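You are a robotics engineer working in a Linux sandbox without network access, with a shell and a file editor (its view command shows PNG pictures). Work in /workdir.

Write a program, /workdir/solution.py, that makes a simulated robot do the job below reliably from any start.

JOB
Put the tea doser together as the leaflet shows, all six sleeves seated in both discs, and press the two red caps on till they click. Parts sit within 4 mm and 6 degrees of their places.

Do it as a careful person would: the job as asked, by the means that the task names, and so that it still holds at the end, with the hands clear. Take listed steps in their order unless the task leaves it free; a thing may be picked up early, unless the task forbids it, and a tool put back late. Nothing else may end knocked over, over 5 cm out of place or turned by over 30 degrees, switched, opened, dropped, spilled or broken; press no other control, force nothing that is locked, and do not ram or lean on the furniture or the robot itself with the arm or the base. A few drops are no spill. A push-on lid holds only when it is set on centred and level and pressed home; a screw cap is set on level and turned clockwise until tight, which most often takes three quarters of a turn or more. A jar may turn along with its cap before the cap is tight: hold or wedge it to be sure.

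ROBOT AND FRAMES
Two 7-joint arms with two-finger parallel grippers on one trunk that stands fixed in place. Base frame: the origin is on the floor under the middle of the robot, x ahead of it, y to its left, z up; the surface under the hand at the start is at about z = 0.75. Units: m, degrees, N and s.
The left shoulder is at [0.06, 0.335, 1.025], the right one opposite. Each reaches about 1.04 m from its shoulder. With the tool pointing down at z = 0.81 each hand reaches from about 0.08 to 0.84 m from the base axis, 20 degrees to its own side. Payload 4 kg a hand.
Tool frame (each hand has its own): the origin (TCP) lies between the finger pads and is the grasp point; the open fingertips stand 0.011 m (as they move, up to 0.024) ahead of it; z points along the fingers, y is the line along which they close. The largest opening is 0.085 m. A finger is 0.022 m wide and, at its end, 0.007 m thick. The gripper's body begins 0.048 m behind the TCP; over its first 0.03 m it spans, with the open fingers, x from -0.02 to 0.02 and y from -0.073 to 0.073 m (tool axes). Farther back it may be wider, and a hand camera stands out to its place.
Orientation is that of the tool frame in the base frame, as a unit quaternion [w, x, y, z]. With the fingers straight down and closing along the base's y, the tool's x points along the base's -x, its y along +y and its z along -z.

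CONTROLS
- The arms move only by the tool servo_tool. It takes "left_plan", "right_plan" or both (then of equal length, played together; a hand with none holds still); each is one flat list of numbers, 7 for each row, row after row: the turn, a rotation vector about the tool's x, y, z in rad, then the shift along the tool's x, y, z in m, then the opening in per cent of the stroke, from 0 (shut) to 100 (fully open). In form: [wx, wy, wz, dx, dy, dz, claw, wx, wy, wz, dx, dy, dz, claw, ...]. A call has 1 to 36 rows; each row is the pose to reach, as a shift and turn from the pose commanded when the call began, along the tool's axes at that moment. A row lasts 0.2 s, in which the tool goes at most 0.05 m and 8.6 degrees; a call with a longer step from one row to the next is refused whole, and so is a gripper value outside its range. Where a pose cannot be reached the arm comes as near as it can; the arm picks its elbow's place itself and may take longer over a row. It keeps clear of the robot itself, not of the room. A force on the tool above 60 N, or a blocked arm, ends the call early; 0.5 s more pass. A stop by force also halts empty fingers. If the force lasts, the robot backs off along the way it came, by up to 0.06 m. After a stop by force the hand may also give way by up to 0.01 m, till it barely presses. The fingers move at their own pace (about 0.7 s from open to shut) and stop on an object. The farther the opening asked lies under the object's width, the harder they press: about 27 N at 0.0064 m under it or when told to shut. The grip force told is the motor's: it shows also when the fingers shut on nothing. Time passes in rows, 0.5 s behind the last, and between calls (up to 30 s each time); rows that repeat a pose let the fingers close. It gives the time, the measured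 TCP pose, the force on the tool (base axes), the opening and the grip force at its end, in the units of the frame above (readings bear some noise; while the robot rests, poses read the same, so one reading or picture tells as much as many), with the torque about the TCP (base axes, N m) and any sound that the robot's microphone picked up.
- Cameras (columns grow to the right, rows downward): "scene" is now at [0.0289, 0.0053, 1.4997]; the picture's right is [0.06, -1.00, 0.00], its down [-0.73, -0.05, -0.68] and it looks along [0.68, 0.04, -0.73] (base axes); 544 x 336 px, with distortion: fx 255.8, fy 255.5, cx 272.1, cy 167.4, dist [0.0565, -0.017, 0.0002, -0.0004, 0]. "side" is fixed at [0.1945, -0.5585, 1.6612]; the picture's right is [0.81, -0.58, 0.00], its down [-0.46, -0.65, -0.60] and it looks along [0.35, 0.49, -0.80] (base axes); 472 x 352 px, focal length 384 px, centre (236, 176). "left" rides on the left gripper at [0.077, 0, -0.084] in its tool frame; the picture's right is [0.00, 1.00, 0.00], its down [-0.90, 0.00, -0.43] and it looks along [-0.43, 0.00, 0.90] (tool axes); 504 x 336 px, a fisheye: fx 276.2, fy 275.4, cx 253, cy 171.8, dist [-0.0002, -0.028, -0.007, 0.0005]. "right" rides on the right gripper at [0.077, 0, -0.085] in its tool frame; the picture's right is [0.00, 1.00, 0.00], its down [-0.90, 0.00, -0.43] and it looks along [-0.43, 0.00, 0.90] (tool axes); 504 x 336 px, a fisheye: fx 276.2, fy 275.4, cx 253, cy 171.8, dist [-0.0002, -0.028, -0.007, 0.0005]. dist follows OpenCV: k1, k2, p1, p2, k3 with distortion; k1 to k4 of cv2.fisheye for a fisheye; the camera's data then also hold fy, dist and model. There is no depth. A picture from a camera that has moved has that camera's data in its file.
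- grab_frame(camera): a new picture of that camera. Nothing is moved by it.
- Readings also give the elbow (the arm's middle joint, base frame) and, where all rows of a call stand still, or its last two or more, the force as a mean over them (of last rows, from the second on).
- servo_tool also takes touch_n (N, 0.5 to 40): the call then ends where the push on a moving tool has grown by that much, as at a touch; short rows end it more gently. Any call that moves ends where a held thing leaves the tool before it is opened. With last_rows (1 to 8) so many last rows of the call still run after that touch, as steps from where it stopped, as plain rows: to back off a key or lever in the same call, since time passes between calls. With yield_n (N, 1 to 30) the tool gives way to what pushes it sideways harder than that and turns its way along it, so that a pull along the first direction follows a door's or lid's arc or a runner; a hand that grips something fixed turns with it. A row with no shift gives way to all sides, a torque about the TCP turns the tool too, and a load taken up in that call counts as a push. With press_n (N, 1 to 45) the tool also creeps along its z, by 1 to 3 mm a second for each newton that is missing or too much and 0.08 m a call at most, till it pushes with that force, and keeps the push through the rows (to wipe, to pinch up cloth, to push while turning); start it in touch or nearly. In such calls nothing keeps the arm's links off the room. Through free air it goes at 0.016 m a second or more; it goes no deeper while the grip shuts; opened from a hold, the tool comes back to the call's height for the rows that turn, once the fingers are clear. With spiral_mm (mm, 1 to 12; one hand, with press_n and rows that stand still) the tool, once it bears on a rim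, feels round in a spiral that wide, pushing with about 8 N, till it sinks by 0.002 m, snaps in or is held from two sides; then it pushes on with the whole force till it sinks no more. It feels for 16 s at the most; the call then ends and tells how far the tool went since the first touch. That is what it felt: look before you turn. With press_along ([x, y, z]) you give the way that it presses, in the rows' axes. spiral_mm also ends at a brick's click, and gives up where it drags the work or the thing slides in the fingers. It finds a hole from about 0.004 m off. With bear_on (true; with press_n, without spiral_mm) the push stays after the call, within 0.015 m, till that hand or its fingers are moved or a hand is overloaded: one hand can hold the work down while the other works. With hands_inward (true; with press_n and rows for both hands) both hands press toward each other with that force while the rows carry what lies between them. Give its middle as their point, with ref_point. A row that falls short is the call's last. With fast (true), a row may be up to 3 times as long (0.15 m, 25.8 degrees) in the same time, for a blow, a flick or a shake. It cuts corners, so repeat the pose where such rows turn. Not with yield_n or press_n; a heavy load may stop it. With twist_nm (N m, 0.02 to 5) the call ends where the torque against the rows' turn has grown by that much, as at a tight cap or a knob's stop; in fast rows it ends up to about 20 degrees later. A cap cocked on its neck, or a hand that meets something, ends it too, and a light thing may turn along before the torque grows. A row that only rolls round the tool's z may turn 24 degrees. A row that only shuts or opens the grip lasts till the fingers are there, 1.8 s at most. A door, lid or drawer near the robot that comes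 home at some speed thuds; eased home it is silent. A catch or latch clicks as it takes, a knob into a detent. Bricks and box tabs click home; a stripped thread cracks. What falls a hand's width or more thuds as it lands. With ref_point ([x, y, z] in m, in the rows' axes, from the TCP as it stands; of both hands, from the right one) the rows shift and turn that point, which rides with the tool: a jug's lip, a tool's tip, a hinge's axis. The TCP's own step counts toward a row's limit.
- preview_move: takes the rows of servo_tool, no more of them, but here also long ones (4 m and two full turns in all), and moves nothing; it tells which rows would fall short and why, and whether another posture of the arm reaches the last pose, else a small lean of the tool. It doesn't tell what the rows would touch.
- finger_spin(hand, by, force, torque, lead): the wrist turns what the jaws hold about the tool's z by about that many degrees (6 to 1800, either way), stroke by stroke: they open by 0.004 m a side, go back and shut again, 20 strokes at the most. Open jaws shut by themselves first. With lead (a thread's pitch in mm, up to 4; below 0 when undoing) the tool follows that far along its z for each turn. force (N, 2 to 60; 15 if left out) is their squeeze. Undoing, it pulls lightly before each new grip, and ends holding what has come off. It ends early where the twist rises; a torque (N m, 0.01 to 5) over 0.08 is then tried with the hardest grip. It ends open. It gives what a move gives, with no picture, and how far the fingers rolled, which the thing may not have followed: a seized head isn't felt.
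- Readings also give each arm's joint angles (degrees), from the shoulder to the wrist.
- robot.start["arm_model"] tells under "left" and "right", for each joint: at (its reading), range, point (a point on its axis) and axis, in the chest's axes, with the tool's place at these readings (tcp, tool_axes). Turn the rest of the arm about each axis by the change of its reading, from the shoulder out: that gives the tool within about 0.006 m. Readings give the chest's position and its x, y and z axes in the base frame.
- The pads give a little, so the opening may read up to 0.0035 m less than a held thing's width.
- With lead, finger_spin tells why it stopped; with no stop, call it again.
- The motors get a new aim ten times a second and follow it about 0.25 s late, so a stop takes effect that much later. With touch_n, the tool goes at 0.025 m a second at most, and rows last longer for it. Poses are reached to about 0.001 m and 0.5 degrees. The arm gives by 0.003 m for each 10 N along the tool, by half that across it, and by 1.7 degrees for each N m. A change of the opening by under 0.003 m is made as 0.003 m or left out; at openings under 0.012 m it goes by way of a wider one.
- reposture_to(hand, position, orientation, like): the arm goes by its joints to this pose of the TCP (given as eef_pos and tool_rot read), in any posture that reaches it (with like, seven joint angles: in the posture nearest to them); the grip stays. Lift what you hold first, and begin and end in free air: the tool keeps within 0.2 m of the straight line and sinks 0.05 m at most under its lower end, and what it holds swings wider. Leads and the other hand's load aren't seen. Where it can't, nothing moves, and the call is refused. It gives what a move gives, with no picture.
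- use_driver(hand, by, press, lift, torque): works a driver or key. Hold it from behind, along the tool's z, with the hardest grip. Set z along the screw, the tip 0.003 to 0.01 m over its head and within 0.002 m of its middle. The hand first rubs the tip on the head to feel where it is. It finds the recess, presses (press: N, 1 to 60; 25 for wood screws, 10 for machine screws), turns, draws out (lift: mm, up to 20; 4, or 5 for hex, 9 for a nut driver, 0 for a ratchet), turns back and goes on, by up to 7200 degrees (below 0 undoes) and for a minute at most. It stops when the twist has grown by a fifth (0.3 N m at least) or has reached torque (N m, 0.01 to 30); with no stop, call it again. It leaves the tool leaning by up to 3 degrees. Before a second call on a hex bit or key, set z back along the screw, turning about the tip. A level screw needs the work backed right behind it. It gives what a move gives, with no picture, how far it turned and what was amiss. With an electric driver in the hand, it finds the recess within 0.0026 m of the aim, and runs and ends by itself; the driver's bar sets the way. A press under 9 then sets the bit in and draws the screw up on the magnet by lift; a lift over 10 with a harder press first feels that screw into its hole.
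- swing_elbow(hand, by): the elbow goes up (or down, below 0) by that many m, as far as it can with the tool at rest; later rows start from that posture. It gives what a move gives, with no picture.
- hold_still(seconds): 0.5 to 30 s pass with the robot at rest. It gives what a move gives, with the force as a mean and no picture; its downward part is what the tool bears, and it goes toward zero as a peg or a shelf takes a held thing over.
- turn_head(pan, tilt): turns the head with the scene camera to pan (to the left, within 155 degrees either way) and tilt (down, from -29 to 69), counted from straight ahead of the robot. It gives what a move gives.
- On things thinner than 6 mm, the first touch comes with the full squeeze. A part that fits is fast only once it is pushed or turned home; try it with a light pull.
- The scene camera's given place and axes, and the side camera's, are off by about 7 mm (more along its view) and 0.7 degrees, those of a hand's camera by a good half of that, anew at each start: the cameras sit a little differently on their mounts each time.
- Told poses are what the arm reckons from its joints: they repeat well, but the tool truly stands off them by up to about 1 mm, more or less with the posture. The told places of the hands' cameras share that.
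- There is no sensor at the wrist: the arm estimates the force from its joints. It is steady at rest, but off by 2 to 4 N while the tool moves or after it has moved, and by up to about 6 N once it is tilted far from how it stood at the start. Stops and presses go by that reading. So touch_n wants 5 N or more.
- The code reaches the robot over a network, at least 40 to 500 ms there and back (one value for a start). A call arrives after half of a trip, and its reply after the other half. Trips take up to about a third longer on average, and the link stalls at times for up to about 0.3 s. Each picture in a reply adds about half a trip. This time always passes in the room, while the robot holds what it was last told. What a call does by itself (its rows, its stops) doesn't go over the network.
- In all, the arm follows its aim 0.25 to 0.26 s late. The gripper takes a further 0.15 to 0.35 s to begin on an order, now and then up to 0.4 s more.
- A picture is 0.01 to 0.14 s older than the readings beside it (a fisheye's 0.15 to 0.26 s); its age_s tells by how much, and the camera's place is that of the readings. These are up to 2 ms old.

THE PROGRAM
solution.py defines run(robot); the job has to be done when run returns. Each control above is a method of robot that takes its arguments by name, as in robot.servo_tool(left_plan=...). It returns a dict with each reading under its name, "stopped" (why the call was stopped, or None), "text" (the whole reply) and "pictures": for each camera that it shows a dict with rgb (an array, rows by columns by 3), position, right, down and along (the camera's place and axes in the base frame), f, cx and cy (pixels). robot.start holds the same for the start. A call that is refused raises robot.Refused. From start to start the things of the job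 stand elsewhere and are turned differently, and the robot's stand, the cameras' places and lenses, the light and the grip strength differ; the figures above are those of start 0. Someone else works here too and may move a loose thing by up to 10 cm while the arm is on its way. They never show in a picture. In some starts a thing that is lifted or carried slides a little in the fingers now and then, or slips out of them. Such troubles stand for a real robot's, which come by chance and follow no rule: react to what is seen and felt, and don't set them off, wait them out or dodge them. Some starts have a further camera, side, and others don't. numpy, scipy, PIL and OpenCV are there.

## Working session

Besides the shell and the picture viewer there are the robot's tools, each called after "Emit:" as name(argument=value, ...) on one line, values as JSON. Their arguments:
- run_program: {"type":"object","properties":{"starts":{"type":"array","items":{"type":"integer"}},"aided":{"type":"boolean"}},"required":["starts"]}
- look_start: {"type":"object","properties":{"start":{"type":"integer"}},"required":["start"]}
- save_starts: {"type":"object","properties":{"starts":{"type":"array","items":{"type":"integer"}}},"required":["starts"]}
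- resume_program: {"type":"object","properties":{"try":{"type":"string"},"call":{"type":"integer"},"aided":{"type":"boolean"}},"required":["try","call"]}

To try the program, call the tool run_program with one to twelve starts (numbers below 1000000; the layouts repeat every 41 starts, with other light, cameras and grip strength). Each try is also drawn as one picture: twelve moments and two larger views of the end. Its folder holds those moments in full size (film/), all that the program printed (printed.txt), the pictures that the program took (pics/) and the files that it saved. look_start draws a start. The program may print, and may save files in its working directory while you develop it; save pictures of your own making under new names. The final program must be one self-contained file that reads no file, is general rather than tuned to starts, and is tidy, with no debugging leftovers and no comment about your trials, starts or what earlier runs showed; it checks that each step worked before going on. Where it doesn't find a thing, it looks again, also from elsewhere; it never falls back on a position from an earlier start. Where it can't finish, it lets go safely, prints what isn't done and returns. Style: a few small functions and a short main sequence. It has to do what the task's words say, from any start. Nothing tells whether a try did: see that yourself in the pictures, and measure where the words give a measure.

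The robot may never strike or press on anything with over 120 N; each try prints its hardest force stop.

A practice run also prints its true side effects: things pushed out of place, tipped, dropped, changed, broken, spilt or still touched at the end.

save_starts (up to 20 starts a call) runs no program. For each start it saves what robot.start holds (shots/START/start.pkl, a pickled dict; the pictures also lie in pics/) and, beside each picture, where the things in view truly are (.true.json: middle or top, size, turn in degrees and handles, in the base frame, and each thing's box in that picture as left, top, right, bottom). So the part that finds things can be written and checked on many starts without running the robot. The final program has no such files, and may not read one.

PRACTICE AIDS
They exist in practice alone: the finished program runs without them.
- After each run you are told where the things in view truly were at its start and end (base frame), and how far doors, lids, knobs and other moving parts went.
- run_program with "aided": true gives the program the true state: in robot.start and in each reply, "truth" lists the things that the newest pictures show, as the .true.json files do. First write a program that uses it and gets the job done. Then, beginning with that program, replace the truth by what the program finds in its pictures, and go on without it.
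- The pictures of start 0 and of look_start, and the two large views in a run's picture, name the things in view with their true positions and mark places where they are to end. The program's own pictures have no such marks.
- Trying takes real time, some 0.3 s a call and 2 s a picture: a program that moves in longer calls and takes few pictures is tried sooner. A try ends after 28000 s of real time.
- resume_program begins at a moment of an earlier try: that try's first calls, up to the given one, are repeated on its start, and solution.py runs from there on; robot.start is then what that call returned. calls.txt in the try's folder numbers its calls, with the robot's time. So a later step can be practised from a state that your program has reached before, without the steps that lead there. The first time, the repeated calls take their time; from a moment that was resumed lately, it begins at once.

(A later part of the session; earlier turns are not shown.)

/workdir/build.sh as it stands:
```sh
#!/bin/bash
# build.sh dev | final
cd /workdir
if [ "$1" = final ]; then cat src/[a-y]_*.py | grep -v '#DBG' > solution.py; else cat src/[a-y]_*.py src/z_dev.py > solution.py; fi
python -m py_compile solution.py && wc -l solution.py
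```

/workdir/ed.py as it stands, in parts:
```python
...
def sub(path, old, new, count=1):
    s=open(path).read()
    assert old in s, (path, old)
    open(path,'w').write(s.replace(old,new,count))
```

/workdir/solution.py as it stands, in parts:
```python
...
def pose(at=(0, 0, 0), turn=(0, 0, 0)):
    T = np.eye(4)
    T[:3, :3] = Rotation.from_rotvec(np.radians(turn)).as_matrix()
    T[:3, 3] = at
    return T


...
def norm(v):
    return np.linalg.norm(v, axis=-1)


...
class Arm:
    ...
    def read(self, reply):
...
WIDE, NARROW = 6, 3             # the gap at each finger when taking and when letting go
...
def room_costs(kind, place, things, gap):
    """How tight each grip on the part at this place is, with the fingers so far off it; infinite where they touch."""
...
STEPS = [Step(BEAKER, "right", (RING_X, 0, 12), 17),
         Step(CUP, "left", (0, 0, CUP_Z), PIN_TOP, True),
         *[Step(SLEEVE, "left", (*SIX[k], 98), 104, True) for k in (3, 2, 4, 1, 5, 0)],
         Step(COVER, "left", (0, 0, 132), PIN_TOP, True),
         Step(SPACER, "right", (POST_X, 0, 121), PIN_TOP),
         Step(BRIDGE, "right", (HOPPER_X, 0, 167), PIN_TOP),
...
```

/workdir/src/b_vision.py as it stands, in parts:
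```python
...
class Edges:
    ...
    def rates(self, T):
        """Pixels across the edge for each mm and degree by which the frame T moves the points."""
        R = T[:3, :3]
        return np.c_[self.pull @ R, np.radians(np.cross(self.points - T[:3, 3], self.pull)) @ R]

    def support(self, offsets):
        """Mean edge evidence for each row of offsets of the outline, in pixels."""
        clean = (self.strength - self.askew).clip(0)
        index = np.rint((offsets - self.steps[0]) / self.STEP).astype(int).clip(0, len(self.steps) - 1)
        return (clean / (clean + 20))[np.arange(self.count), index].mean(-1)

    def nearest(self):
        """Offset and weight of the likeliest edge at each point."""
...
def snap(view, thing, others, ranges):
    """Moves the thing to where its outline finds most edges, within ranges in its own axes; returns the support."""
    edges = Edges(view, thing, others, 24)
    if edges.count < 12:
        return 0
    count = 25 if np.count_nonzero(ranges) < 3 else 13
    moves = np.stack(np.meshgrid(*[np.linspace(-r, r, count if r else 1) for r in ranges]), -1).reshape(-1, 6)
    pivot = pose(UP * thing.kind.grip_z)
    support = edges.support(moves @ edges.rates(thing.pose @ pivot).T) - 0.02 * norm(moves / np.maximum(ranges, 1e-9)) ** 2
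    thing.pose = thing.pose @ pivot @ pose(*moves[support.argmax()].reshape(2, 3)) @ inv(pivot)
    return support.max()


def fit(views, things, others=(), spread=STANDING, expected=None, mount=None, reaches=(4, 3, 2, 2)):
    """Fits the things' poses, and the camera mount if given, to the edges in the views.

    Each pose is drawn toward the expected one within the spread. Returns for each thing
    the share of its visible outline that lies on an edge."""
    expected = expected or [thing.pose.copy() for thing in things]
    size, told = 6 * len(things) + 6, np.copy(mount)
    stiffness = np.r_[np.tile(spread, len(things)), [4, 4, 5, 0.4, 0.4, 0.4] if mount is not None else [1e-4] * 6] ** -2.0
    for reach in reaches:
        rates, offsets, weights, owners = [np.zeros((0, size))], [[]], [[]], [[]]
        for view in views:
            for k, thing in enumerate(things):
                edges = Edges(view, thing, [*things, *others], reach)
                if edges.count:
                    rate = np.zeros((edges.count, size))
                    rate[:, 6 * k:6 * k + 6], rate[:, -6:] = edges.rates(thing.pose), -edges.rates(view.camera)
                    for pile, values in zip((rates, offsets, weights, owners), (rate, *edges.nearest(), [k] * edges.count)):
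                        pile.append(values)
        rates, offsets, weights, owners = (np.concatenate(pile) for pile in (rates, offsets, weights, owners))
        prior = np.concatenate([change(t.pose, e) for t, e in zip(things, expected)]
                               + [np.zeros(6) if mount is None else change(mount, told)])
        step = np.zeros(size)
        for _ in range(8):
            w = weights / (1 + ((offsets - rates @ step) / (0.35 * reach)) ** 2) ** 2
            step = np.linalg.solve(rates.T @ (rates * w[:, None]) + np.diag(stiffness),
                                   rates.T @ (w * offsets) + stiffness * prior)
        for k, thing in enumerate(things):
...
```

```bash
cd /workdir && sed -n 420,800p solution.py
```

```text
    to_beat = fit([view], [best], spread=spread)[0] + (0.1 if kind is HOPPER else 0.19 if kind in LARGE else 0.38)
    for tip in (0, -6, 6, -12, 12):
        slid = Thing(shape, view.tool @ pose(turn=(0, tip, 0)) @ inv(view.tool) @ believed)
        for ranges in ((3, 3, 6, 0, 0, 0), (0, 0, 0, 4, 4, kind.period and 10)):
            snap(view, slid, [], ranges)
            quality = fit([view], [slid], spread=SLID, reaches=(3, 2, 2))[0]
        if quality > to_beat:
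            best, to_beat = slid, quality
    return best.pose


def overlaps(thing, others):
    """Whether the thing would stand where one of the others does."""
    return any(hidden(t.kind.drums, t.kind.boxes, apply(inv(t.body), thing.pose[None, :3, 3] - UP * 20),
                      apply(inv(t.body), thing.pose[:3, 3] + UP * 100), 3)[0] for t in others)


def find(views, kind, level, others=(), count=1):
    """Up to count things of the kind that stand on that level."""
    places = [p for p in likely_places(views, kind, level) if not overlaps(Thing(kind, spot(*p[1:], level)), others)]
    found = []
    for score, x, y in places[:count + 3]:
        view = min(views, key=lambda v: norm(v.project(np.array([x, y, level])) - (250, 140)))
        turned = [Thing(kind, spot(x, y, level, yaw)) for yaw in range(0, kind.period or 1, 10)]
        thing = max(turned, key=lambda t: snap(view, t, others, (3, 3, 0, 0, 0, 6 if kind.period else 0)))
        quality = fit(views, [thing], others, ROUGH, reaches=(6, 4, 3, 2, 2))[0]
        if quality > kind.clear:
            found.append((score * quality ** 2, Thing(kind, spot(*thing.pose[:2, 3], level, yaw_of(thing.pose)))))
    return [thing for _, thing in sorted(found, key=lambda f: -f[0])[:count]]


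# ---------------------------------------------------------------- moving

STROKE = 85.3
REACH, WRIST = 722, 309.5       # from the shoulder to the wrist, and from there to the TCP
POSTURE = [-10, 17, -34, 89, 22, 55, -30]       # elbow up, wrist in the middle of its range


class Trouble(Exception):
    """Something did not go as planned."""


def attempt(action, *arguments):
    """Whether the action went through without trouble."""
    try:
        action(*arguments)
        return True
    except Trouble as trouble:
        print("Trouble:", trouble)
        return False


def aimed(at, heading, tilt):
    """A tool pose with the fingers tilted from straight down toward the heading and the camera on top."""
    return spot(*at, heading) @ pose(turn=(0, -tilt, 0)) @ pose(turn=(180, 0, 0))


def watching(point, height, heading, tilt):
    """A tool pose from which the camera looks at the point from that high above it."""
    T = aimed(point, heading, tilt)
    axis = T[:3, :3] @ (-0.43, 0, 0.9)
    return moved(T, axis * height / axis[2] - T[:3, :3] @ (77, 0, -84))


def moved(T, shift):
    return pose(shift) @ T


def at_height(T, z):
    return moved(T, UP * (z - T[2, 3]))


@dataclass
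class Load:
    """A held part."""
    kind: Kind
    home: np.ndarray        # where it was taken from
    hold: np.ndarray        # its pose in the tool frame


class Arm:
    """One arm with its gripper and camera. `aim` is the commanded pose of the tool, `tool` the measured one."""

    def __init__(self, robot, side):
        self.robot, self.side = robot, side
        self.outward = 1 if side == "left" else -1
        self.shoulder = np.array([60, 335 * self.outward, 1025])
        self.parking = aimed((470, 460 * self.outward, 1070), 0, 25)
        self.load, self.asked, self.clicked = None, STROKE, False
        self.read(robot.start)
        self.aim = self.tool
        self.mount, self.calibrated = inv(self.tool) @ camera_pose(robot.start["pictures"][side]), False

    def read(self, reply):
        w, x, y, z = reply[self.side + "_tool_rot"]
        self.tool = pose(1000 * np.array(reply[self.side + "_eef_pos"]))
        self.tool[:3, :3] = Rotation.from_quat([x, y, z, w]).as_matrix()
        self.opening = 1000 * reply[self.side + "_opening"]
        self.squeeze = reply[self.side + "_grasp_force"]
        self.force = np.array(reply[self.side + "_force"])
        self.bent_back = reply[self.side + "_joint angles"][1] < 0
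        self.clicked |= any(word in str(reply.get("heard")) for word in ("click", "snap"))

    def call(self, control, **arguments):
        try:
            return getattr(self.robot, control)(**arguments)
        except self.robot.Refused as refusal:
            raise Trouble(f"{control} was refused: {refusal}")

    def grips(self, kind):
        return abs(self.opening + 1 - kind.width) < 3.5

    def stretch(self, tools):
        """The distance from the shoulder to the wrist."""
        return norm(tools[..., :3, 3] - WRIST * tools[..., :3, 2] - self.shoulder)

    def within_reach(self, tool):
        """The tool pose, drawn toward the shoulder if the arm is too short for it."""
        while self.stretch(tool) > REACH + 6:
            tool = moved(tool, (self.shoulder - tool[:3, 3]) * (0.002, 0.002, 0))
        return tool

    def servo(self, poses, **options):
        """Plays one row for each pose, in as many calls as it takes; returns why it stopped, if it did."""
        for first in range(0, len(poses), 36):
            steps = [change(self.aim, T) for T in poses[first:first + 36]]
            rows = [[*np.radians(s[3:]), *s[:3] / 1000, 100 * self.asked / STROKE] for s in steps]
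            reply = self.call("servo_tool", **{self.side + "_plan": np.ravel(rows).tolist()}, **options)
            self.read(reply)
            self.aim = self.aim @ pose(*steps[-1].reshape(2, 3))
            if reply["stopped"]:
                self.aim = self.tool
                return reply["stopped"]
        return None

    def go(self, *targets):
        """Moves through free air, along straight lines."""
        rows = [self.aim]
        for target in targets:
            last, way = rows[-1], change(rows[-1], target)
            n = int(np.ceil(max(norm(way[:3]) / 35, norm(way[3:]) / 7) - 0.01))
            rows += [last @ pose(*(way * k / n).reshape(2, 3)) for k in range(1, n + 1)] + [target] * (n > 0)
        stopped = self.servo([self.within_reach(row) for row in rows[1:] + rows[-1:]])
        miss = change(self.aim, self.tool)
        self.aim = self.aim @ pose(*(miss * (0.25 if norm(miss[:3]) < 1.5 else 1)).reshape(2, 3))
        if stopped or norm(miss[:3]) > 8:
            raise Trouble(f"the {self.side} arm was held up: {stopped or 'it fell short'}")

    def travel(self, target, level):
        """Goes up to the level, across and down; a wide turn is made by way of straight ahead."""
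        level = max(level, min(target[2, 3], self.aim[2, 3]))
        start, end = at_height(self.aim, max(level, self.aim[2, 3])), at_height(target, max(level, target[2, 3]))
        middle = aimed((start + end)[:3, 3] / 2, (yaw_of(start) + yaw_of(end)) / 2, (tilt_of(start) + tilt_of(end)) / 2)
        self.go(start, middle if abs(yaw_of(start) - yaw_of(end)) > 100 else start, end, target)

    def feel(self, shift, force, step):
        """Moves slowly by the shift, step mm a row; returns whether it met that force on the way."""
        n = int(norm(shift) / step) + 1
        return bool(self.servo([moved(self.aim, shift * k / n) for k in range(1, n + 1)], touch_n=force))

    def fingers(self, opening):
        self.asked = min(opening, STROKE)
        self.servo([self.aim] * 4)

    def release(self, gap):
        self.load = None
        self.fingers(self.opening + 1 + 2 * gap)

    def unfold(self):
        x, y, z, w = Rotation.from_matrix(self.parking[:3, :3]).as_quat().tolist()
        self.read(self.call("reposture_to", hand=self.side, position=(self.parking[:3, 3] / 1000).tolist(),
                            orientation=[w, x, y, z], like=POSTURE))
        self.aim = self.tool

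    def look(self):
        picture = self.call("grab_frame", camera=self.side)["pictures"][self.side]
        return View(picture, self.mount, self.tool, self.opening)


# ---------------------------------------------------------------- choosing grips

HEADINGS, TILTS = np.arange(0, 360, 5), np.arange(10, 61, 5)
ATTITUDES = np.array([[aimed((0, 0, 0), heading, tilt) for tilt in TILTS] for heading in HEADINGS])
WIDE, NARROW = 6, 3             # the gap at each finger when taking and when letting go


def grips(kind):
    """All the tool poses that hold the part, in its frame, by heading and tilt."""
    return pose(UP * kind.grip_z) @ ATTITUDES @ pose((0, 0, 12 - tip_ahead(kind.width)))


def cloud(things, lowest):
    """Points on the things' tops and on their sides drawn down to a level, since the hand comes from above."""
    points = [np.zeros((0, 3))]
    for thing in things:
        tops = [np.vstack([circle(x, y, r, top)[0][::1 + (r < 15)] for r in np.arange(radius, 0, -12)])
                for x, y, radius, _, top in thing.kind.drums]
        tops += [np.mgrid[x0:x1 + 1:6, y0:y1 + 1:6, top:top + 1].reshape(3, -1).T
                 for x0, x1, y0, y1, _, top in thing.kind.boxes + thing.kind.extras]
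        for top in tops:
            top = apply(thing.body, top)
            points += [top - UP * drop for drop in np.arange(0, min(top[:, 2].max() - lowest, 100), 6)]
    points = np.vstack(points)
    return points[np.unique(np.rint(points / 2.5), axis=0, return_index=True)[1]]


def clearance(tool, opening, points):
    """The hand's least distance from the points."""
    local = apply(inv(tool), points)
    boxes = hand_boxes(opening)[0::2]
    local[:, 1] = np.abs(local[:, 1])
    gaps = np.maximum(boxes[:, 0::2] - local[:, None], local[:, None] - boxes[:, 1::2])
    return norm(gaps.clip(0)).min(initial=99)


def reach_costs(arm, tools, hover, reach=REACH):
    """How hard each tool pose is for the arm, also at the hover height above it; infinite where it is out of reach."""
    raised = tools.copy()
    raised[..., 2, 3] = hover
    far, near = np.maximum(arm.stretch(tools), arm.stretch(raised) - 6), arm.stretch(tools)
    outward = tools[..., :2, 3] - arm.shoulder[:2]
    aside = np.abs(wrap(np.degrees(np.arctan2(tools[..., 1, 0], tools[..., 0, 0])
                                   - np.arctan2(outward[..., 1], outward[..., 0]))))
    cost = ((far - 640).clip(0) / 70) ** 2 + ((400 - near).clip(0) / 50) ** 2 + (aside / 80) ** 2
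    return np.where((far > reach) | (near < 300) | (aside > np.where(tools[..., 2, 0] > 0, 115, 180)), np.inf, cost)


def tightness(tools, opening, points):
    """A cost for each tool pose that grows as the hand nears the points; infinite where it touches them."""
    room = np.reshape([clearance(tool, opening, points) for tool in tools.reshape(-1, 4, 4)], tools.shape[:-2])
    return np.where(room > 1.8, 8 / room.clip(1, 12), np.inf)


def room_costs(kind, place, things, gap):
    """How tight each grip on the part at this place is, with the fingers so far off it; infinite where they touch."""
    tools = place @ grips(kind)
    points = cloud(things, place[2, 3] + kind.grip_z - 20)
    points = points[norm(points - tools[0, 0, :3, 3]) < 220]
    costs = tightness(tools, min(kind.width + 2 * gap, STROKE), points) + ((TILTS - 25) / 30) ** 2
    return np.where((HEADINGS[:, None] % 180 == 0) | (kind is not BRIDGE), costs, np.inf)


def handiest(arm, places, grip, opening, things):
    """Of the places, the one at which the grip is easiest to reach and has most room."""
    tools = np.reshape(places, (-1, 4, 4)) @ grip
    costs = tightness(tools, opening, cloud(things, TRAY)) + reach_costs(arm, tools, TRAY + 80, REACH + 6)
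    if np.isinf(costs).all():
        raise Trouble("there is no room to stand a fallen part up")
    return places[costs.argmin()]


def best_grip(kind, costs):
    if np.isinf(costs).all():
        raise Trouble(f"there is no way to take hold of the {kind.name}")
    return grips(kind)[np.unravel_index(costs.argmin(), costs.shape)]


def choose(kind, here, there):
    """The cheapest pair of grips, at the part's two places, that differ only by a turn that leaves it alike; or None."""
    steps = (kind.period or 5) // 5
    here, there = (costs.reshape(-1, steps, len(TILTS)) for costs in (here, there))
    total = here.min(0) + there.min(0)
    if np.isinf(total.min()):
        return None
    heading, tilt = np.unravel_index(total.argmin(), total.shape)
    return [grips(kind)[costs[:, heading, tilt].argmin() * steps + heading, tilt] for costs in (here, there)]


# ---------------------------------------------------------------- keeping track

@dataclass(eq=False)
class Step:
    kind: Kind
    side: str           # which hand does it
    seat: tuple         # the part's place on the stand
    entry: float        # the height on the stand at which its foot first meets something
    turning: bool = False        # whether it turns with the discs

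    @property
    def hover(self):
        """The height at which its foot clears everything round its seat."""
        return TABLE + (104 if self.kind is BEAKER else max(PIN_TOP, self.entry) + 8)


STEPS = [Step(BEAKER, "right", (RING_X, 0, 12), 17),
         Step(CUP, "left", (0, 0, CUP_Z), PIN_TOP, True),
         *[Step(SLEEVE, "left", (*SIX[k], 98), 104, True) for k in (3, 2, 4, 1, 5, 0)],
         Step(COVER, "left", (0, 0, 132), PIN_TOP, True),
         Step(SPACER, "right", (POST_X, 0, 121), PIN_TOP),
         Step(BRIDGE, "right", (HOPPER_X, 0, 167), PIN_TOP),
         Step(CAP, "right", (POST_X, 0, 176), PIN_TOP),
         Step(CAP, "right", (0, 0, 176), PIN_TOP),
         Step(HOPPER, "right", (HOPPER_X, 0, 143), 176),
         Step(LID, "right", (HOPPER_X, 0, 234), 241)]


class Bench:
    """What has been done, and where the doser and the loose parts are believed to be."""

    def __init__(self):
        self.todo, self.done, self.loose = list(STEPS), [], []
        self.vacated = []       # the places from which parts were taken
        self.begun = None       # the step for which a part was last taken
        self.doser = Thing(STAND, spot(0, 0, TABLE))
        self.twist = 0          # how far the discs are turned from the stand
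        self.reach = REACH - 4  # the stand is drawn nearer if a step needs more
        parts = [Thing(STAND, np.eye(4))] + [Thing(step.kind, pose(step.seat)) for step in STEPS]
        self.room = {step: room_costs(step.kind, pose(step.seat), parts[:k + 1], NARROW) for k, step in enumerate(STEPS)}

    def things(self, without=None):
        return [thing for thing in (self.doser, *self.loose) if thing is not without]

    def loose_ones(self, kind):
        return [thing for thing in self.loose if thing.kind is kind]

    def lacking(self, *kinds):
        """How many parts of these kinds are still needed beyond the loose ones."""
        return sum(step.kind in kinds for step in self.todo) - sum(thing.kind in kinds for thing in self.loose)

    def missing(self, side):
        """The kind of each part that a hand has yet to fit and that has not been found, standing or fallen."""
        kinds = {step.kind for step in self.todo if step.side == side}
        return [kind for kind in kinds for _ in range(self.lacking(kind, FALLEN.get(kind)))]

    def level(self, kind=CAP):
        """The height at which the tool passes over everything with such a part in it."""
        return TABLE + max(drum[4] for drum in self.doser.kind.drums) + kind.grip_z + 36

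    def seat(self, step):
        """The pose that the step's part is to get."""
        return upright(self.doser.pose, TABLE) @ spot(0, 0, 0, self.twist * step.turning) @ pose(step.seat)

    def fitted(self, frame):
        return [Thing(step.kind, inv(frame) @ self.seat(step)) for step in self.done]

    def reshape(self):
        self.doser.kind = joined(STAND, self.fitted(upright(self.doser.pose, TABLE)))

    def imagined(self, turn=0, without=None):
        """The bench as it would be with the discs turned further, or with a step not done."""
        other = copy(self)
        other.doser, other.twist = copy(self.doser), self.twist + turn
        other.done = [step for step in self.done if step is not without]
        other.reshape()
        return other

    def strain(self, arms, stand, reach):
        """The cost of the hardest step still to do, were the stand at that place. Pockets can be turned nearer."""
        return max((self.room[step] + reach_costs(arms[step.side], stand @ pose(step.seat) @ grips(step.kind),
                                                  step.hover + step.kind.grip_z + 10, reach)).min()
                   for step in self.todo if step.kind is not SLEEVE)


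def upright(T, z):
    return spot(*T[:2, 3], z, yaw_of(T))


def find_all(views, kinds, others):
    found = []
    for kind in sorted(set(kinds), key=lambda k: (-k.key[0], k.name)):
        found += find(views, kind, TRAY + 12 * (kind is BRIDGE), [*others, *found], kinds.count(kind))
    return found


def find_stand(arm, bench):
    """Looks for the stand from one side after another; returns the last view."""
    for x, y, heading in ((580, 0, -15), (660, 100, -45), (600, -100, -20), (480, 0, 0)):
        arm.travel(aimed((x, y * arm.outward, 1060), heading * arm.outward, 32), bench.level())
        view = arm.look()
        for doser in find([view], bench.doser.kind, TABLE):
            bench.doser = doser
            return view
    raise Trouble("the stand is not to be seen")


def look_round(arm, bench, point):
    """Views of a point on the table from three sides."""
    views = []
    for heading, steepest in ((-60, 35), (35, 15), (0, 45)):
        tools = [watching(point, 350, heading * arm.outward, tilt) for tilt in range(steepest, 0, -5)]
        attempt(arm.travel, max(tools, key=lambda tool: min(arm.stretch(tool), 400)), bench.level())
```

```bash
cd /workdir && sed -n 800,1170p solution.py
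```

```text
        attempt(arm.travel, max(tools, key=lambda tool: min(arm.stretch(tool), 400)), bench.level())
        views.append(arm.look())
    return views


def search(bench, side, views):
    """Notes the missing parts that the views show."""
    bench.loose += find_all(views, bench.missing(side), bench.things())
    bench.loose += find_all(views, [FALLEN[kind] for kind in bench.missing(side) if kind in FALLEN], bench.things())


def survey(arm, bench):
    """Looks over the arm's half of the table and finds the stand and the parts that this arm has yet to fit."""
    kinds = [step.kind for step in bench.todo if step.side == arm.side]
    bench.loose = [thing for thing in bench.loose if thing.kind.name not in [kind.name for kind in kinds]]
    arm.go(at_height(arm.aim, max(bench.level(), arm.aim[2, 3])))
    arm.asked = STROKE
    arm.travel(aimed((600, 210 * arm.outward, 1070), 0, 27), bench.level())
    views = [arm.look()]
    marks = find_all(views, [kind for kind in kinds if kind in LARGE], [])
    middle = np.mean([mark.pose[:3, 3] for mark in marks] or [(650, 300 * arm.outward, TRAY)], 0)
    views += look_round(arm, bench, middle - (35, 0, 0))
    if marks and not arm.calibrated:
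        calibrate(views, marks)
        arm.calibrated = True
    find_stand(arm, bench)
    search(bench, arm.side, views)
    for x, y in ((520, 140), (560, 380), (700, 180)):
        if bench.missing(arm.side):
            search(bench, arm.side, look_round(arm, bench, (x, y * arm.outward, TRAY)))


# ---------------------------------------------------------------- handling a part

def take(arm, bench, part, grip, gap=WIDE):
    """Looks at the part from just above, and shuts the fingers on it."""
    kind, level = part.kind, part.pose[2, 3]
    arm.asked = min(kind.width + 2 * gap, STROKE)
    arm.travel(moved(part.pose @ grip, UP * 55), bench.level())
    if settle(arm.look(), part, bench.things(without=part)) < kind.clear - 0.02:
        raise Trouble(f"the {kind.name} is not where it was")
    part.pose = upright(part.pose, level)
    arm.go(moved(part.pose @ grip, UP * 40))
    if arm.feel(-40 * UP, 10, 5) and (arm.tool - part.pose @ grip)[2, 3] > 3:
        raise Trouble(f"something is in the way of the {kind.name}")
    arm.fingers(kind.width - 7)
    if not arm.grips(kind):
        arm.fingers(kind.width + 2 * gap)
        raise Trouble(f"the {kind.name} is not between the fingers")


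def pick(arm, bench, part, grip, gap):
    """Takes the part and notes how it lies in the fingers."""
    take(arm, bench, part, grip, gap)
    level = part.pose[2, 3]
    settle(arm.look(), part, bench.things(without=part), 3)
    home = upright(part.pose, level)
    arm.load = Load(part.kind, home, inv(arm.tool) @ home)
    bench.loose.remove(part)
    bench.vacated.append(home)


def check_load(arm):
    """Measures anew how the held part lies in the fingers; returns the view and the part."""
    view, load = arm.look(), arm.load
    if not arm.grips(load.kind):
        raise Trouble(f"the {load.kind.name} has slipped out")
    part = Thing(load.kind, held_pose(view, load.kind, arm.tool @ load.hold))
    load.hold = inv(arm.tool) @ part.pose
    return view, part


def sight(arm, bench, step):
    """Measures the held part and its seat in one picture; returns the seat's pose."""
    view, part = check_load(arm)
    doser = Thing(bench.doser.kind, upright(bench.doser.pose, TABLE))
    if Edges(view, doser, [part], 1).count > 60:
        if settle(view, doser, [part]) < 0.45:
            raise Trouble("the stand is not where it was")
        bench.doser = doser
    if step.kind in (SLEEVE, COVER):
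        place = bench.seat(STEPS[1])
        cup = Thing(joined(CUP, bench.fitted(place)[2:]), place)
        if settle(view, cup, [part, Thing(STAND, doser.pose)], 3) > 0.45:
            bench.doser.pose = moved(bench.doser.pose, (cup.pose - place)[:3, 3])
            bench.twist += yaw_of(inv(place) @ cup.pose)
            bench.reshape()
    return bench.seat(step)


NUDGES = [(0, 0)] * 2 + [(r * np.cos(a), r * np.sin(a)) for r, n in ((1.3, 6), (2.6, 9))
                         for a in np.linspace(0, 2 * np.pi, n, endpoint=False)]


def lower(arm, target, height, measure):
    """Lowers the held part from that height to the target, which `measure` gives anew after a look.

    Where the part catches, it is lifted, measured and tried again a little to one side."""
    load = arm.load
    most, pace = (7, 1.5) if load.kind is HOPPER else (10, 2.5)
    force = min(max(arm.squeeze / 3, 6), most)      # less than would make the part slide in the fingers
    for catches, nudge in enumerate(NUDGES):
        twist = (0, 2, -2)[catches % 3] * (load.kind is COVER and height < 12 and catches > 1)
        arm.go(target @ spot(*nudge, height + 3, twist) @ inv(load.hold))
        if not arm.feel(-UP * (height + 23), force, pace):
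            raise Trouble(f"the {load.kind.name} meets nothing to stand on")
        height = (arm.tool @ load.hold - target)[2, 3]
        if height < min(2.4 + 0.3 * catches, 4.5):
            return
        arm.go(moved(arm.aim, UP * 8))
        target = measure()
    raise Trouble(f"the {load.kind.name} does not go into its place")


def place(arm, bench, step, turn):
    """Carries the held part to its seat and leaves it there. `turn` is how it will be turned from the seat's pose."""
    kind, load = step.kind, arm.load

    def target():
        return sight(arm, bench, step) @ turn

    stage = at_height(bench.seat(step) @ turn @ inv(load.hold), bench.level(kind))
    back = spot(0, 0, 0, yaw_of(stage))[:3, 0] * -(25 + 1.6 * (56 if kind is BRIDGE else kind.key[0]))
    arm.travel(moved(stage, back), bench.level(kind))
    arm.go(at_height(target(), step.hover) @ inv(load.hold))
    if step.hover > TABLE + step.entry + 10:
        arm.go(at_height(target(), step.hover) @ inv(load.hold))
        if arm.feel(UP * (TABLE + step.entry + 6 - step.hover), 10, 5):
            raise Trouble(f"something is in the way of the {kind.name}")
    arm.clicked = False
    lower(arm, target(), step.entry - step.seat[2], target)
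    arm.release(NARROW)
    arm.go(moved(arm.aim, UP * (step.hover - TABLE - step.seat[2])))


def carry_home(arm, bench):
    load = arm.load

    def home():
        check_load(arm)
        return load.home

    arm.travel(moved(load.home, UP * 35) @ inv(load.hold), bench.level(load.kind))
    lower(arm, home(), 28, home)


def put_back(arm, bench):
    """Sets a held part down where it was taken from, or else on what lies below, and lets go."""
    if arm.load:
        kind = arm.load.kind
        if arm.grips(kind) and not attempt(carry_home, arm, bench) and arm.grips(kind):
            arm.feel(UP * (TABLE - arm.aim[2, 3]), 7, 5)
        arm.release(WIDE)


def stand_up(arm, bench, kind, fallen):
    """Takes a fallen tube near one end, tips the hand up and sets the tube down where some part stood before."""
    _, _, radius, _, length = kind.drums[0]
    others, opening = bench.things(without=fallen), kind.width + 2 * NARROW
    grip = aimed((length / 2 - 12, 0, radius - 4), 0, -20) @ pose((0, 0, -tip_ahead(kind.width)))
    hold = inv(grip) @ fallen.kind.tipped
    fallen.pose = handiest(arm, [fallen.pose @ spot(0, 0, 0, turn) for turn in (0, 180)], grip, opening + 3, others)
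    free = [home for home in bench.vacated if norm(cloud(others, TRAY)[:, :2] - home[:2, 3]).min() > radius + 8]
    leaning = [home @ spot(0, 0, 2, turn) @ pose(turn=(0, 10, 0)) for home in free for turn in range(0, 360, 15)]
    home = handiest(arm, leaning, inv(hold), opening + 6, others)
    take(arm, bench, fallen, grip, NARROW + 1.5)
    arm.load = Load(kind, home, hold)
    bench.loose.remove(fallen)
    put_back(arm, bench)
    bench.loose.append(Thing(kind, upright(home @ spot(0, 0, 31), TRAY)))


def press(arm, cap):
    """Pushes the cap home with the shut fingertips, straight down and ever harder, till it clicks."""
    over = aimed(cap.pose[:3, 3] + UP * 30, yaw_of(arm.aim), tilt_of(arm.aim)) @ pose((10, 0, -tip_ahead(0)))
    arm.go(moved(over, UP * 5))
    arm.fingers(0)
    arm.go(over)
    rest = arm.force
    arm.feel(-28 * UP, 6, 2.5)
    for force in (15, 22, 30, 45):
        if not arm.clicked:
            aside = (arm.force - rest) * (0.4, 0.4, 0)
            arm.servo([moved(arm.aim, aside)] * 8, press_n=force, press_along=(-over[2, :3]).tolist())
    arm.servo([moved(arm.aim, UP * z) for z in (10, 20, 30, 45, 60, 75, 75)])
    arm.aim = arm.tool
    if not arm.clicked:
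        raise Trouble("the cap does not click")


def line_up(arm, bench, step, cover):
    """Turns the discs by the cover's hub till their holes are in line with the stand."""
    for turns in range(5):
        bench.twist = wrap(yaw_of(cover.pose) - yaw_of(bench.doser.pose), 60)
        if abs(bench.twist) < 2.2 + 0.5 * turns:
            return
        grip = seat_grip(arm, bench, step)
        cover.pose = bench.seat(step)
        take(arm, bench, cover, grip, NARROW)
        arm.go(cover.pose @ spot(0, 0, 0, -bench.twist) @ inv(cover.pose) @ arm.aim)
        arm.release(NARROW)
        arm.go(moved(arm.aim, UP * 60))
        cover.pose = cover.pose @ spot(0, 0, 0, -bench.twist / 2)
        settle(arm.look(), cover, bench.things(), 8)
    raise Trouble("the discs do not line up")


def pull_stand(arm, arms, bench):
    """Slides the stand, by one stroke, over bare table toward a place where every remaining step is within reach."""
    view = find_stand(arm, bench)
    stand = Thing(bench.doser.kind, bench.doser.pose)
    foot = apply(stand.pose, np.mgrid[-124:157:8, -76:77:8, 0:1].reshape(3, -1).T)

    def blocked(shift):
        cells = np.vstack([foot + shift, foot + shift / 2])
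        red, green, blue = view.sample(view.project(cells[None]))[0].T
        return ((red - green < 0.05 * (red + green + blue)) & view.shows(cells, [stand])).sum()

    shifts = [np.array([x, y, 0]) for x in range(-200, 1, 10) for y in range(-80, 81, 10)]
    shifts.sort(key=lambda shift: norm(shift) + 2 * blocked(shift))
    shift = next((s for s in shifts if np.isfinite(bench.strain(arms, moved(stand.pose, s), bench.reach - 10))), None)
    if shift is None:
        raise Trouble("there is no place for the stand within reach")
    shift = shift / max(np.ceil(norm(shift) / 60), 1)
    spindle = replace(STAND, grip_z=20 + max(top for x, y, r, _, top in stand.kind.drums if np.hypot(x, y) < r - 6))
    costs = room_costs(spindle, stand.pose, [stand], WIDE)
    for at in (stand.pose, moved(stand.pose, shift)):
        costs += reach_costs(arm, at @ grips(spindle), bench.level())
    grip = best_grip(spindle, costs)
    take(arm, bench, bench.doser, grip)
    level = arm.aim
    arm.servo([moved(level, UP * z) for z in (4, 7, 10, 13)])       # the arm gives, and takes half of the weight
    arm.feel(shift * (1 + 8 / max(norm(shift), 1)), 15, 5)
    arm.servo([at_height(arm.tool, level[2, 3])] * 3)
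    arm.fingers(STAND.width + 2 * WIDE)
    find_stand(arm, bench)


def seat_costs(arm, bench, step):
    kind, seat = step.kind, bench.seat(step)
    return (room_costs(kind, seat, [bench.doser], NARROW)
            + reach_costs(arm, seat @ grips(kind), step.hover + kind.grip_z + 10))


def seat_grip(arm, bench, step):
    return best_grip(step.kind, seat_costs(arm, bench, step))


def crank(arm, bench):
    """Turns the cup disc on by one pocket, by a sleeve that sits in it, so that a free pocket comes within reach."""
    options = []
    for turn in np.array([60, -60]) - wrap(bench.twist, 60):
        stages = [bench.imagined(turn * share) for share in (0, 0.5, 1)]
        after = min(seat_costs(arm, stages[-1], step).min() for step in bench.todo if step.kind is SLEEVE)
        options += [(min(after, 99) + sum(seat_costs(arm, stage, step) for stage in stages), turn, step)
                    for step in bench.done[2:]]
    if not options:
        raise Trouble("no pocket is within reach")
    costs, turn, step = min(options, key=lambda option: option[0].min())
    grip, sleeve = best_grip(SLEEVE, costs), Thing(SLEEVE, bench.seat(step))
    take(arm, bench.imagined(without=step), sleeve, grip, NARROW)
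    start, axis = arm.aim, sleeve.pose @ inv(pose(step.seat))
    arm.servo([axis @ spot(0, 0, 0, turn * k / 12) @ inv(axis) @ start for k in (*range(1, 13), 12)], touch_n=12)
    bench.twist += yaw_of(arm.tool @ inv(start))
    bench.reshape()
    arm.release(NARROW)
    arm.go(at_height(arm.aim, step.hover + SLEEVE.grip_z))


def next_pocket(arm, bench):
    """Puts a sleeve's step first whose pocket is within reach."""
    for _ in range(4):
        for step in bench.todo:
            if step.kind is SLEEVE and np.isfinite(seat_costs(arm, bench, step)).any():
                bench.todo.sort(key=lambda other: other is not step)
                return
        crank(arm, bench)
    raise Trouble("no pocket comes within reach")


def plan(arm, bench, step):
    """The loose part to take for the step, and the grips at its place and at its seat."""
    kind, there = step.kind, seat_costs(arm, bench, step)
    parts = sorted(bench.loose_ones(kind), key=lambda thing: abs(thing.pose[1, 3]))
    for gap, part in product((WIDE, NARROW), parts):
        here = room_costs(kind, part.pose, bench.things(without=part), gap)
        if pair := choose(kind, here + reach_costs(arm, part.pose @ grips(kind), bench.level(kind)), there):
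            return part, gap, *pair
    bench.reach -= 15 * bool(parts)
    raise Trouble(f"no loose {kind.name} can be taken")


def seen_in_seat(arm, bench, step, quality):
    """The step's part, if the camera shows it in its seat that clearly."""
    part = Thing(step.kind, bench.seat(step))
    found = settle(arm.look(), part, bench.things(), 3)
    return part if found > quality else None


def do_step(arm, bench):
    """Fits the next part. If one was taken before and too few of its kind stand ready, it may be seated already."""
    if bench.todo[0].kind is SLEEVE:
        next_pocket(arm, bench)
    step, part = bench.todo[0], None
    if bench.begun is step and bench.lacking(step.kind):
        arm.asked = min(step.kind.width + 2 * NARROW, STROKE)
        arm.travel(at_height(bench.seat(step), step.hover) @ seat_grip(arm, bench, step), bench.level())
        part = seen_in_seat(arm, bench, step, 0.66)
    if not part:
        if (fallen := bench.loose_ones(FALLEN.get(step.kind))) and not bench.loose_ones(step.kind):
            stand_up(arm, bench, step.kind, fallen[0])
        loose, gap, here, there = plan(arm, bench, step)
        pick(arm, bench, loose, here, gap)
        bench.begun = step
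        place(arm, bench, step, there @ inv(here))
        part = seen_in_seat(arm, bench, step, 0.45)
    if not part:
        raise Trouble(f"the {step.kind.name} is not to be seen in its seat")
    if step.kind is COVER:
        line_up(arm, bench, step, part)
    if step.kind is CAP:
        press(arm, part)
    bench.done.append(bench.todo.pop(0))
    bench.reshape()


def prepare(arm, arms, bench):
    """Finds the things, and draws the stand nearer if some step is out of reach."""
    survey(arm, bench)
    for _ in range(5):
        if np.isinf(bench.strain(arms, bench.doser.pose, bench.reach)):
            pull_stand(arm, arms, bench)


def park(arm, bench):
    """Brings the arm out of the way and into its usual posture."""
    attempt(arm.travel, arm.parking, bench.level())
    if arm.tool[2, 3] > bench.level():
        attempt(arm.unfold)


def work(arm, arms, bench):
    """Does steps for as long as they are this arm's; after any trouble it puts its load back and looks anew."""
    failures = 0
    while bench.todo and bench.todo[0].side == arm.side and failures < 5:
        if failures or arm.bent_back:
            park(arm, bench)
        ready = (arm.calibrated and not failures) or attempt(prepare, arm, arms, bench)
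        if ready and attempt(do_step, arm, bench):
            failures = 0
        else:
            failures += 1
            attempt(put_back, arm, bench)
    park(arm, bench)
    return not failures


def run(robot):
    arms = {side: Arm(robot, side) for side in ("left", "right")}
    bench = Bench()
    going = all(attempt(arm.unfold) for arm in arms.values())
    while going and bench.todo:
        going = work(arms[bench.todo[0].side], arms, bench)
    if bench.todo:
        print("Not done:", ", ".join(step.kind.name for step in bench.todo))
    else:
        print("The tea doser is put together.")
```

```bash
cd /workdir && awk 'length>120{print FILENAME":"FNR": "length}' src/[a-y]_*.py | head -30; python -m pyflakes solution.py 2>&1 | head; grep -n -i -E 'say\(|VERBOSE|debug|trial|truth|start [0-9]|open\(|pickle' solution.py; python - <<'E'
import ast,re
s=open('solution.py').read()
t=ast.parse(s)
names=set()
for n in ast.walk(t):
    if isinstance(n,(ast.FunctionDef,ast.ClassDef)): names.add(n.name)
    if isinstance(n,ast.Name) and isinstance(n.ctx,ast.Store): names.add(n.id)
    if isinstance(n,ast.Attribute) and isinstance(n.ctx,ast.Store): names.add(n.attr)
    if isinstance(n,ast.arg): names.add(n.arg)
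for n in sorted(names):
    c=len(re.findall(r'\b'+re.escape(n)+r'\b',s))
    if c<2: print(n,c)
E
cat ed.py
```

```text
src/b_vision.py:112: 123
src/b_vision.py:124: 122
src/b_vision.py:133: 124
src/b_vision.py:162: 121
src/c_arm.py:103: 235
src/d_plan.py:82: 121
src/e_job.py:42: 121
src/e_job.py:146: 246
src/e_job.py:284: 138
src/e_job.py:304: 124
src/e_job.py:360: 132
src/e_job.py:385: 152
src/e_job.py:439: 158
python3.13: No module named pyflakes
run 1
A,B,C,D,E=['/workdir/src/'+n for n in('a_model.py','b_vision.py','c_arm.py','d_plan.py','e_job.py')]
def sub(path, old, new, count=1):
    s=open(path).read()
    assert old in s, (path, old)
    open(path,'w').write(s.replace(old,new,count))
```

```bash
cd /workdir && cp -r src tmp/src_029 && python - <<'E'
from ed import *
sub(B,'''    support = edges.support(moves @ edges.rates(thing.pose @ pivot).T) - 0.02 * norm(moves / np.maximum(ranges, 1e-9)) ** 2
''','''    support = edges.support(moves @ edges.rates(thing.pose @ pivot).T)
    support -= 0.02 * norm(moves / np.maximum(ranges, 1e-9)) ** 2
''')
sub(B,'''    stiffness = np.r_[np.tile(spread, len(things)), [4, 4, 5, 0.4, 0.4, 0.4] if mount is not None else [1e-4] * 6] ** -2.0
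''','''    play = [1e-4] * 6 if mount is None else [4, 4, 5, 0.4, 0.4, 0.4]
    stiffness = np.r_[np.tile(spread, len(things)), play] ** -2.0
''')
sub(B,'''                    for pile, values in zip((rates, offsets, weights, owners), (rate, *edges.nearest(), [k] * edges.count)):
                        pile.append(values)
''','''                    found = rate, *edges.nearest(), [k] * edges.count
                    for pile, values in zip((rates, offsets, weights, owners), found):
                        pile.append(values)
''')
E
sed -n 160,163p src/b_vision.py; sed -n 82p src/d_plan.py; sed -n 42p src/e_job.py; ./build.sh final; awk 'length>120{print FILENAME":"FNR": "$0}' solution.py
```

```text
        tips = Thing(FINGERTIPS, view.tool)
        snap(view, tips, [], (4, 4, 4, 0, 0, 0))
        fit([view], [tips], spread=np.array([9, 9, 9, 0.1, 0.1, 0.1]))
        shifts.append((view.tool - tips.pose)[:3, 3] @ view.camera[:3, :3])
    """The cheapest pair of grips, at the part's two places, that differ only by a turn that leaves it alike; or None."""
        self.room = {step: room_costs(step.kind, pose(step.seat), parts[:k + 1], NARROW) for k, step in enumerate(STEPS)}
1169 solution.py
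solution.py:681:     """The cheapest pair of grips, at the part's two places, that differ only by a turn that leaves it alike; or None."""
solution.py:730:         self.room = {step: room_costs(step.kind, pose(step.seat), parts[:k + 1], NARROW) for k, step in enumerate(STEPS)}
```

```bash
cd /workdir && python - <<'E'
from ed import *
sub(B,'''                    found = rate, *edges.nearest(), [k] * edges.count
                    for pile, values in zip((rates, offsets, weights, owners), found):''','''                    measured = rate, *edges.nearest(), [k] * edges.count
                    for pile, values in zip((rates, offsets, weights, owners), measured):''')
sub(D,'''"""The cheapest pair of grips, at the part's two places, that differ only by a turn that leaves it alike; or None."""''',
'''"""The cheapest grips at the part's two places that differ only by a turn that leaves it alike, or None."""''')
sub(E,'''        self.room = {step: room_costs(step.kind, pose(step.seat), parts[:k + 1], NARROW) for k, step in enumerate(STEPS)}
''','''        self.room = {step: room_costs(step.kind, pose(step.seat), parts[:k + 1], NARROW)
                     for k, step in enumerate(STEPS)}
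''')
E
./build.sh final; awk 'length>120{print FILENAME":"FNR": "$0}' solution.py; python -c "
import solution
print('ok')"; cp solution.py tmp/final_a.py; grep -n '#DBG' src/[a-y]_*.py | cut -c1-170; cat src/z_dev.py
```

```text
1170 solution.py
ok
src/b_vision.py:5:VERBOSE = False  #DBG
src/b_vision.py:165:    say("   mount", change(np.eye(4), mount).round(3).tolist(), "fingers", np.median(shifts, 0), np.std(shifts, 0))  #DBG
src/b_vision.py:225:    say("   firm", round(to_beat, 2), change(believed, best.pose).round(1))  #DBG
src/b_vision.py:233:            say("   SLID", tip, round(quality, 2), change(believed, slid.pose).round(1))  #DBG
src/b_vision.py:252:        say("   cand", kind.name, thing.pose[:3, 3].round(), round(score, 2), round(quality, 2)) if VERBOSE else 0  #DBG
src/c_arm.py:20:        say("TROUBLE", trouble)  #DBG
src/c_arm.py:103:            say("      servo", self.side, len(steps), options, "at", self.tool[:3, 3].round(1), "miss", change(self.aim, self.tool).round(1), "F", self.f
src/e_job.py:145:            say("   missing", [k.name for k in bench.missing(arm.side)])  #DBG
src/e_job.py:147:    say("   found", [(t.kind.name[:4] + "_" * (t.kind in FALLEN.values()), *t.pose[:2, 3].round().astype(int), round(yaw_of(t.pose))) for t in [bench.dos
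src/e_job.py:186:    say("   held", change(arm.tool @ load.hold, part.pose).round(1))  #DBG
src/e_job.py:226:        say("   down", catches, change(target, arm.tool @ load.hold).round(1))  #DBG
src/e_job.py:285:    say("STAND UP", (fallen.pose @ grip)[:3, 3].round(), round(yaw_of(fallen.pose)), "to", home[:3, 3].round(), round(yaw_of(home)))  #DBG
src/e_job.py:305:            say("   press", force, (arm.force - rest).round(1), (arm.tool[:3, 3] - over[:3, 3]).round(1), arm.clicked)  #DBG
src/e_job.py:316:        say("   TWIST", round(bench.twist, 1))  #DBG
src/e_job.py:346:    say("PULL", shift, "blocked", blocked(shift), blocked(0 * shift))  #DBG
src/e_job.py:353:    say("   tilt", round(tilt_of(grip)), "heading", round(yaw_of(stand.pose @ grip)))  #DBG
src/e_job.py:361:    say("   pulled", (bench.doser.pose - stand.pose)[:3, 3].round(1), round(yaw_of(bench.doser.pose) - yaw_of(stand.pose), 1))  #DBG
src/e_job.py:386:    say("CRANK", round(turn), STEPS.index(step), "tilt", round(tilt_of(grip)), "heading", round(yaw_of(sleeve.pose @ grip)), costs.min().round(1))  #DBG
src/e_job.py:423:    say("   SEATED", step.kind.name, round(found, 2), change(bench.seat(step), part.pose).round(1))  #DBG
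src/e_job.py:440:        say("STEP", step.kind.name, "tilt", round(tilt_of(here)), "headings", round(yaw_of(loose.pose @ here)), round(yaw_of(bench.seat(step) @ there))) 


import pickle, time, traceback
_log = open('log.txt', 'w')
def say(*a):
    print(*a, file=_log); _log.flush()
def short(t): return '' if not t else 'TOUCH' if 'as much as was asked' in t else 'STOP '+t
def extra(r):
    std=('stopped','text','time','pictures','truth','chest position','chest axes','head pan, tilt')
    lines=[l for l in r['text'].split('\n') if not l.startswith(('time:','left_','right_','chest ','head pan','left joints','right joints'))]
    keys={k:v for k,v in r.items() if k not in std and not k.startswith(('left','right'))}
    return f't={r.get("time")} {lines or ""} {keys or ""}'
class Recorder:
    def __init__(s,robot):
        s.r=robot;s.start=robot.start;s.Refused=robot.Refused;s.f=open('rec.pkl','wb');pickle.dump(('start',{},robot.start),s.f);s.n=0;s.known={}
    def __getattr__(s,n):
        def call(**kw):
            r=getattr(s.r,n)(**kw);s.n+=1;pickle.dump((n,kw,r),s.f);s.f.flush()
            if n=='grab_frame': say('      [pic',s.n,']')
            if n=='grab_frame' and r.get('truth'):
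                for t in r['truth']:
                    key=(t['name'],tuple(t['centre']),t['yaw'],t['tilt'])
                    if key not in s.known: say('      TRUTH',*key,t['foot_top_z'])
                    s.known[key]=1
            return r
        return call
_run=run
def run(robot):
    np.set_printoptions(precision=2,suppress=True,linewidth=200,legacy='1.25')
    rec=Recorder(robot)
    for t in robot.start.get('truth') or []: rec.known[(t['name'],tuple(t['centre']),t['yaw'],t['tilt'])]=1
    try: _run(rec)
    except Exception:
        say(traceback.format_exc()); print(traceback.format_exc()[-300:])
```

```bash
cd /workdir && ./build.sh dev
```

```text
1224 solution.py
```

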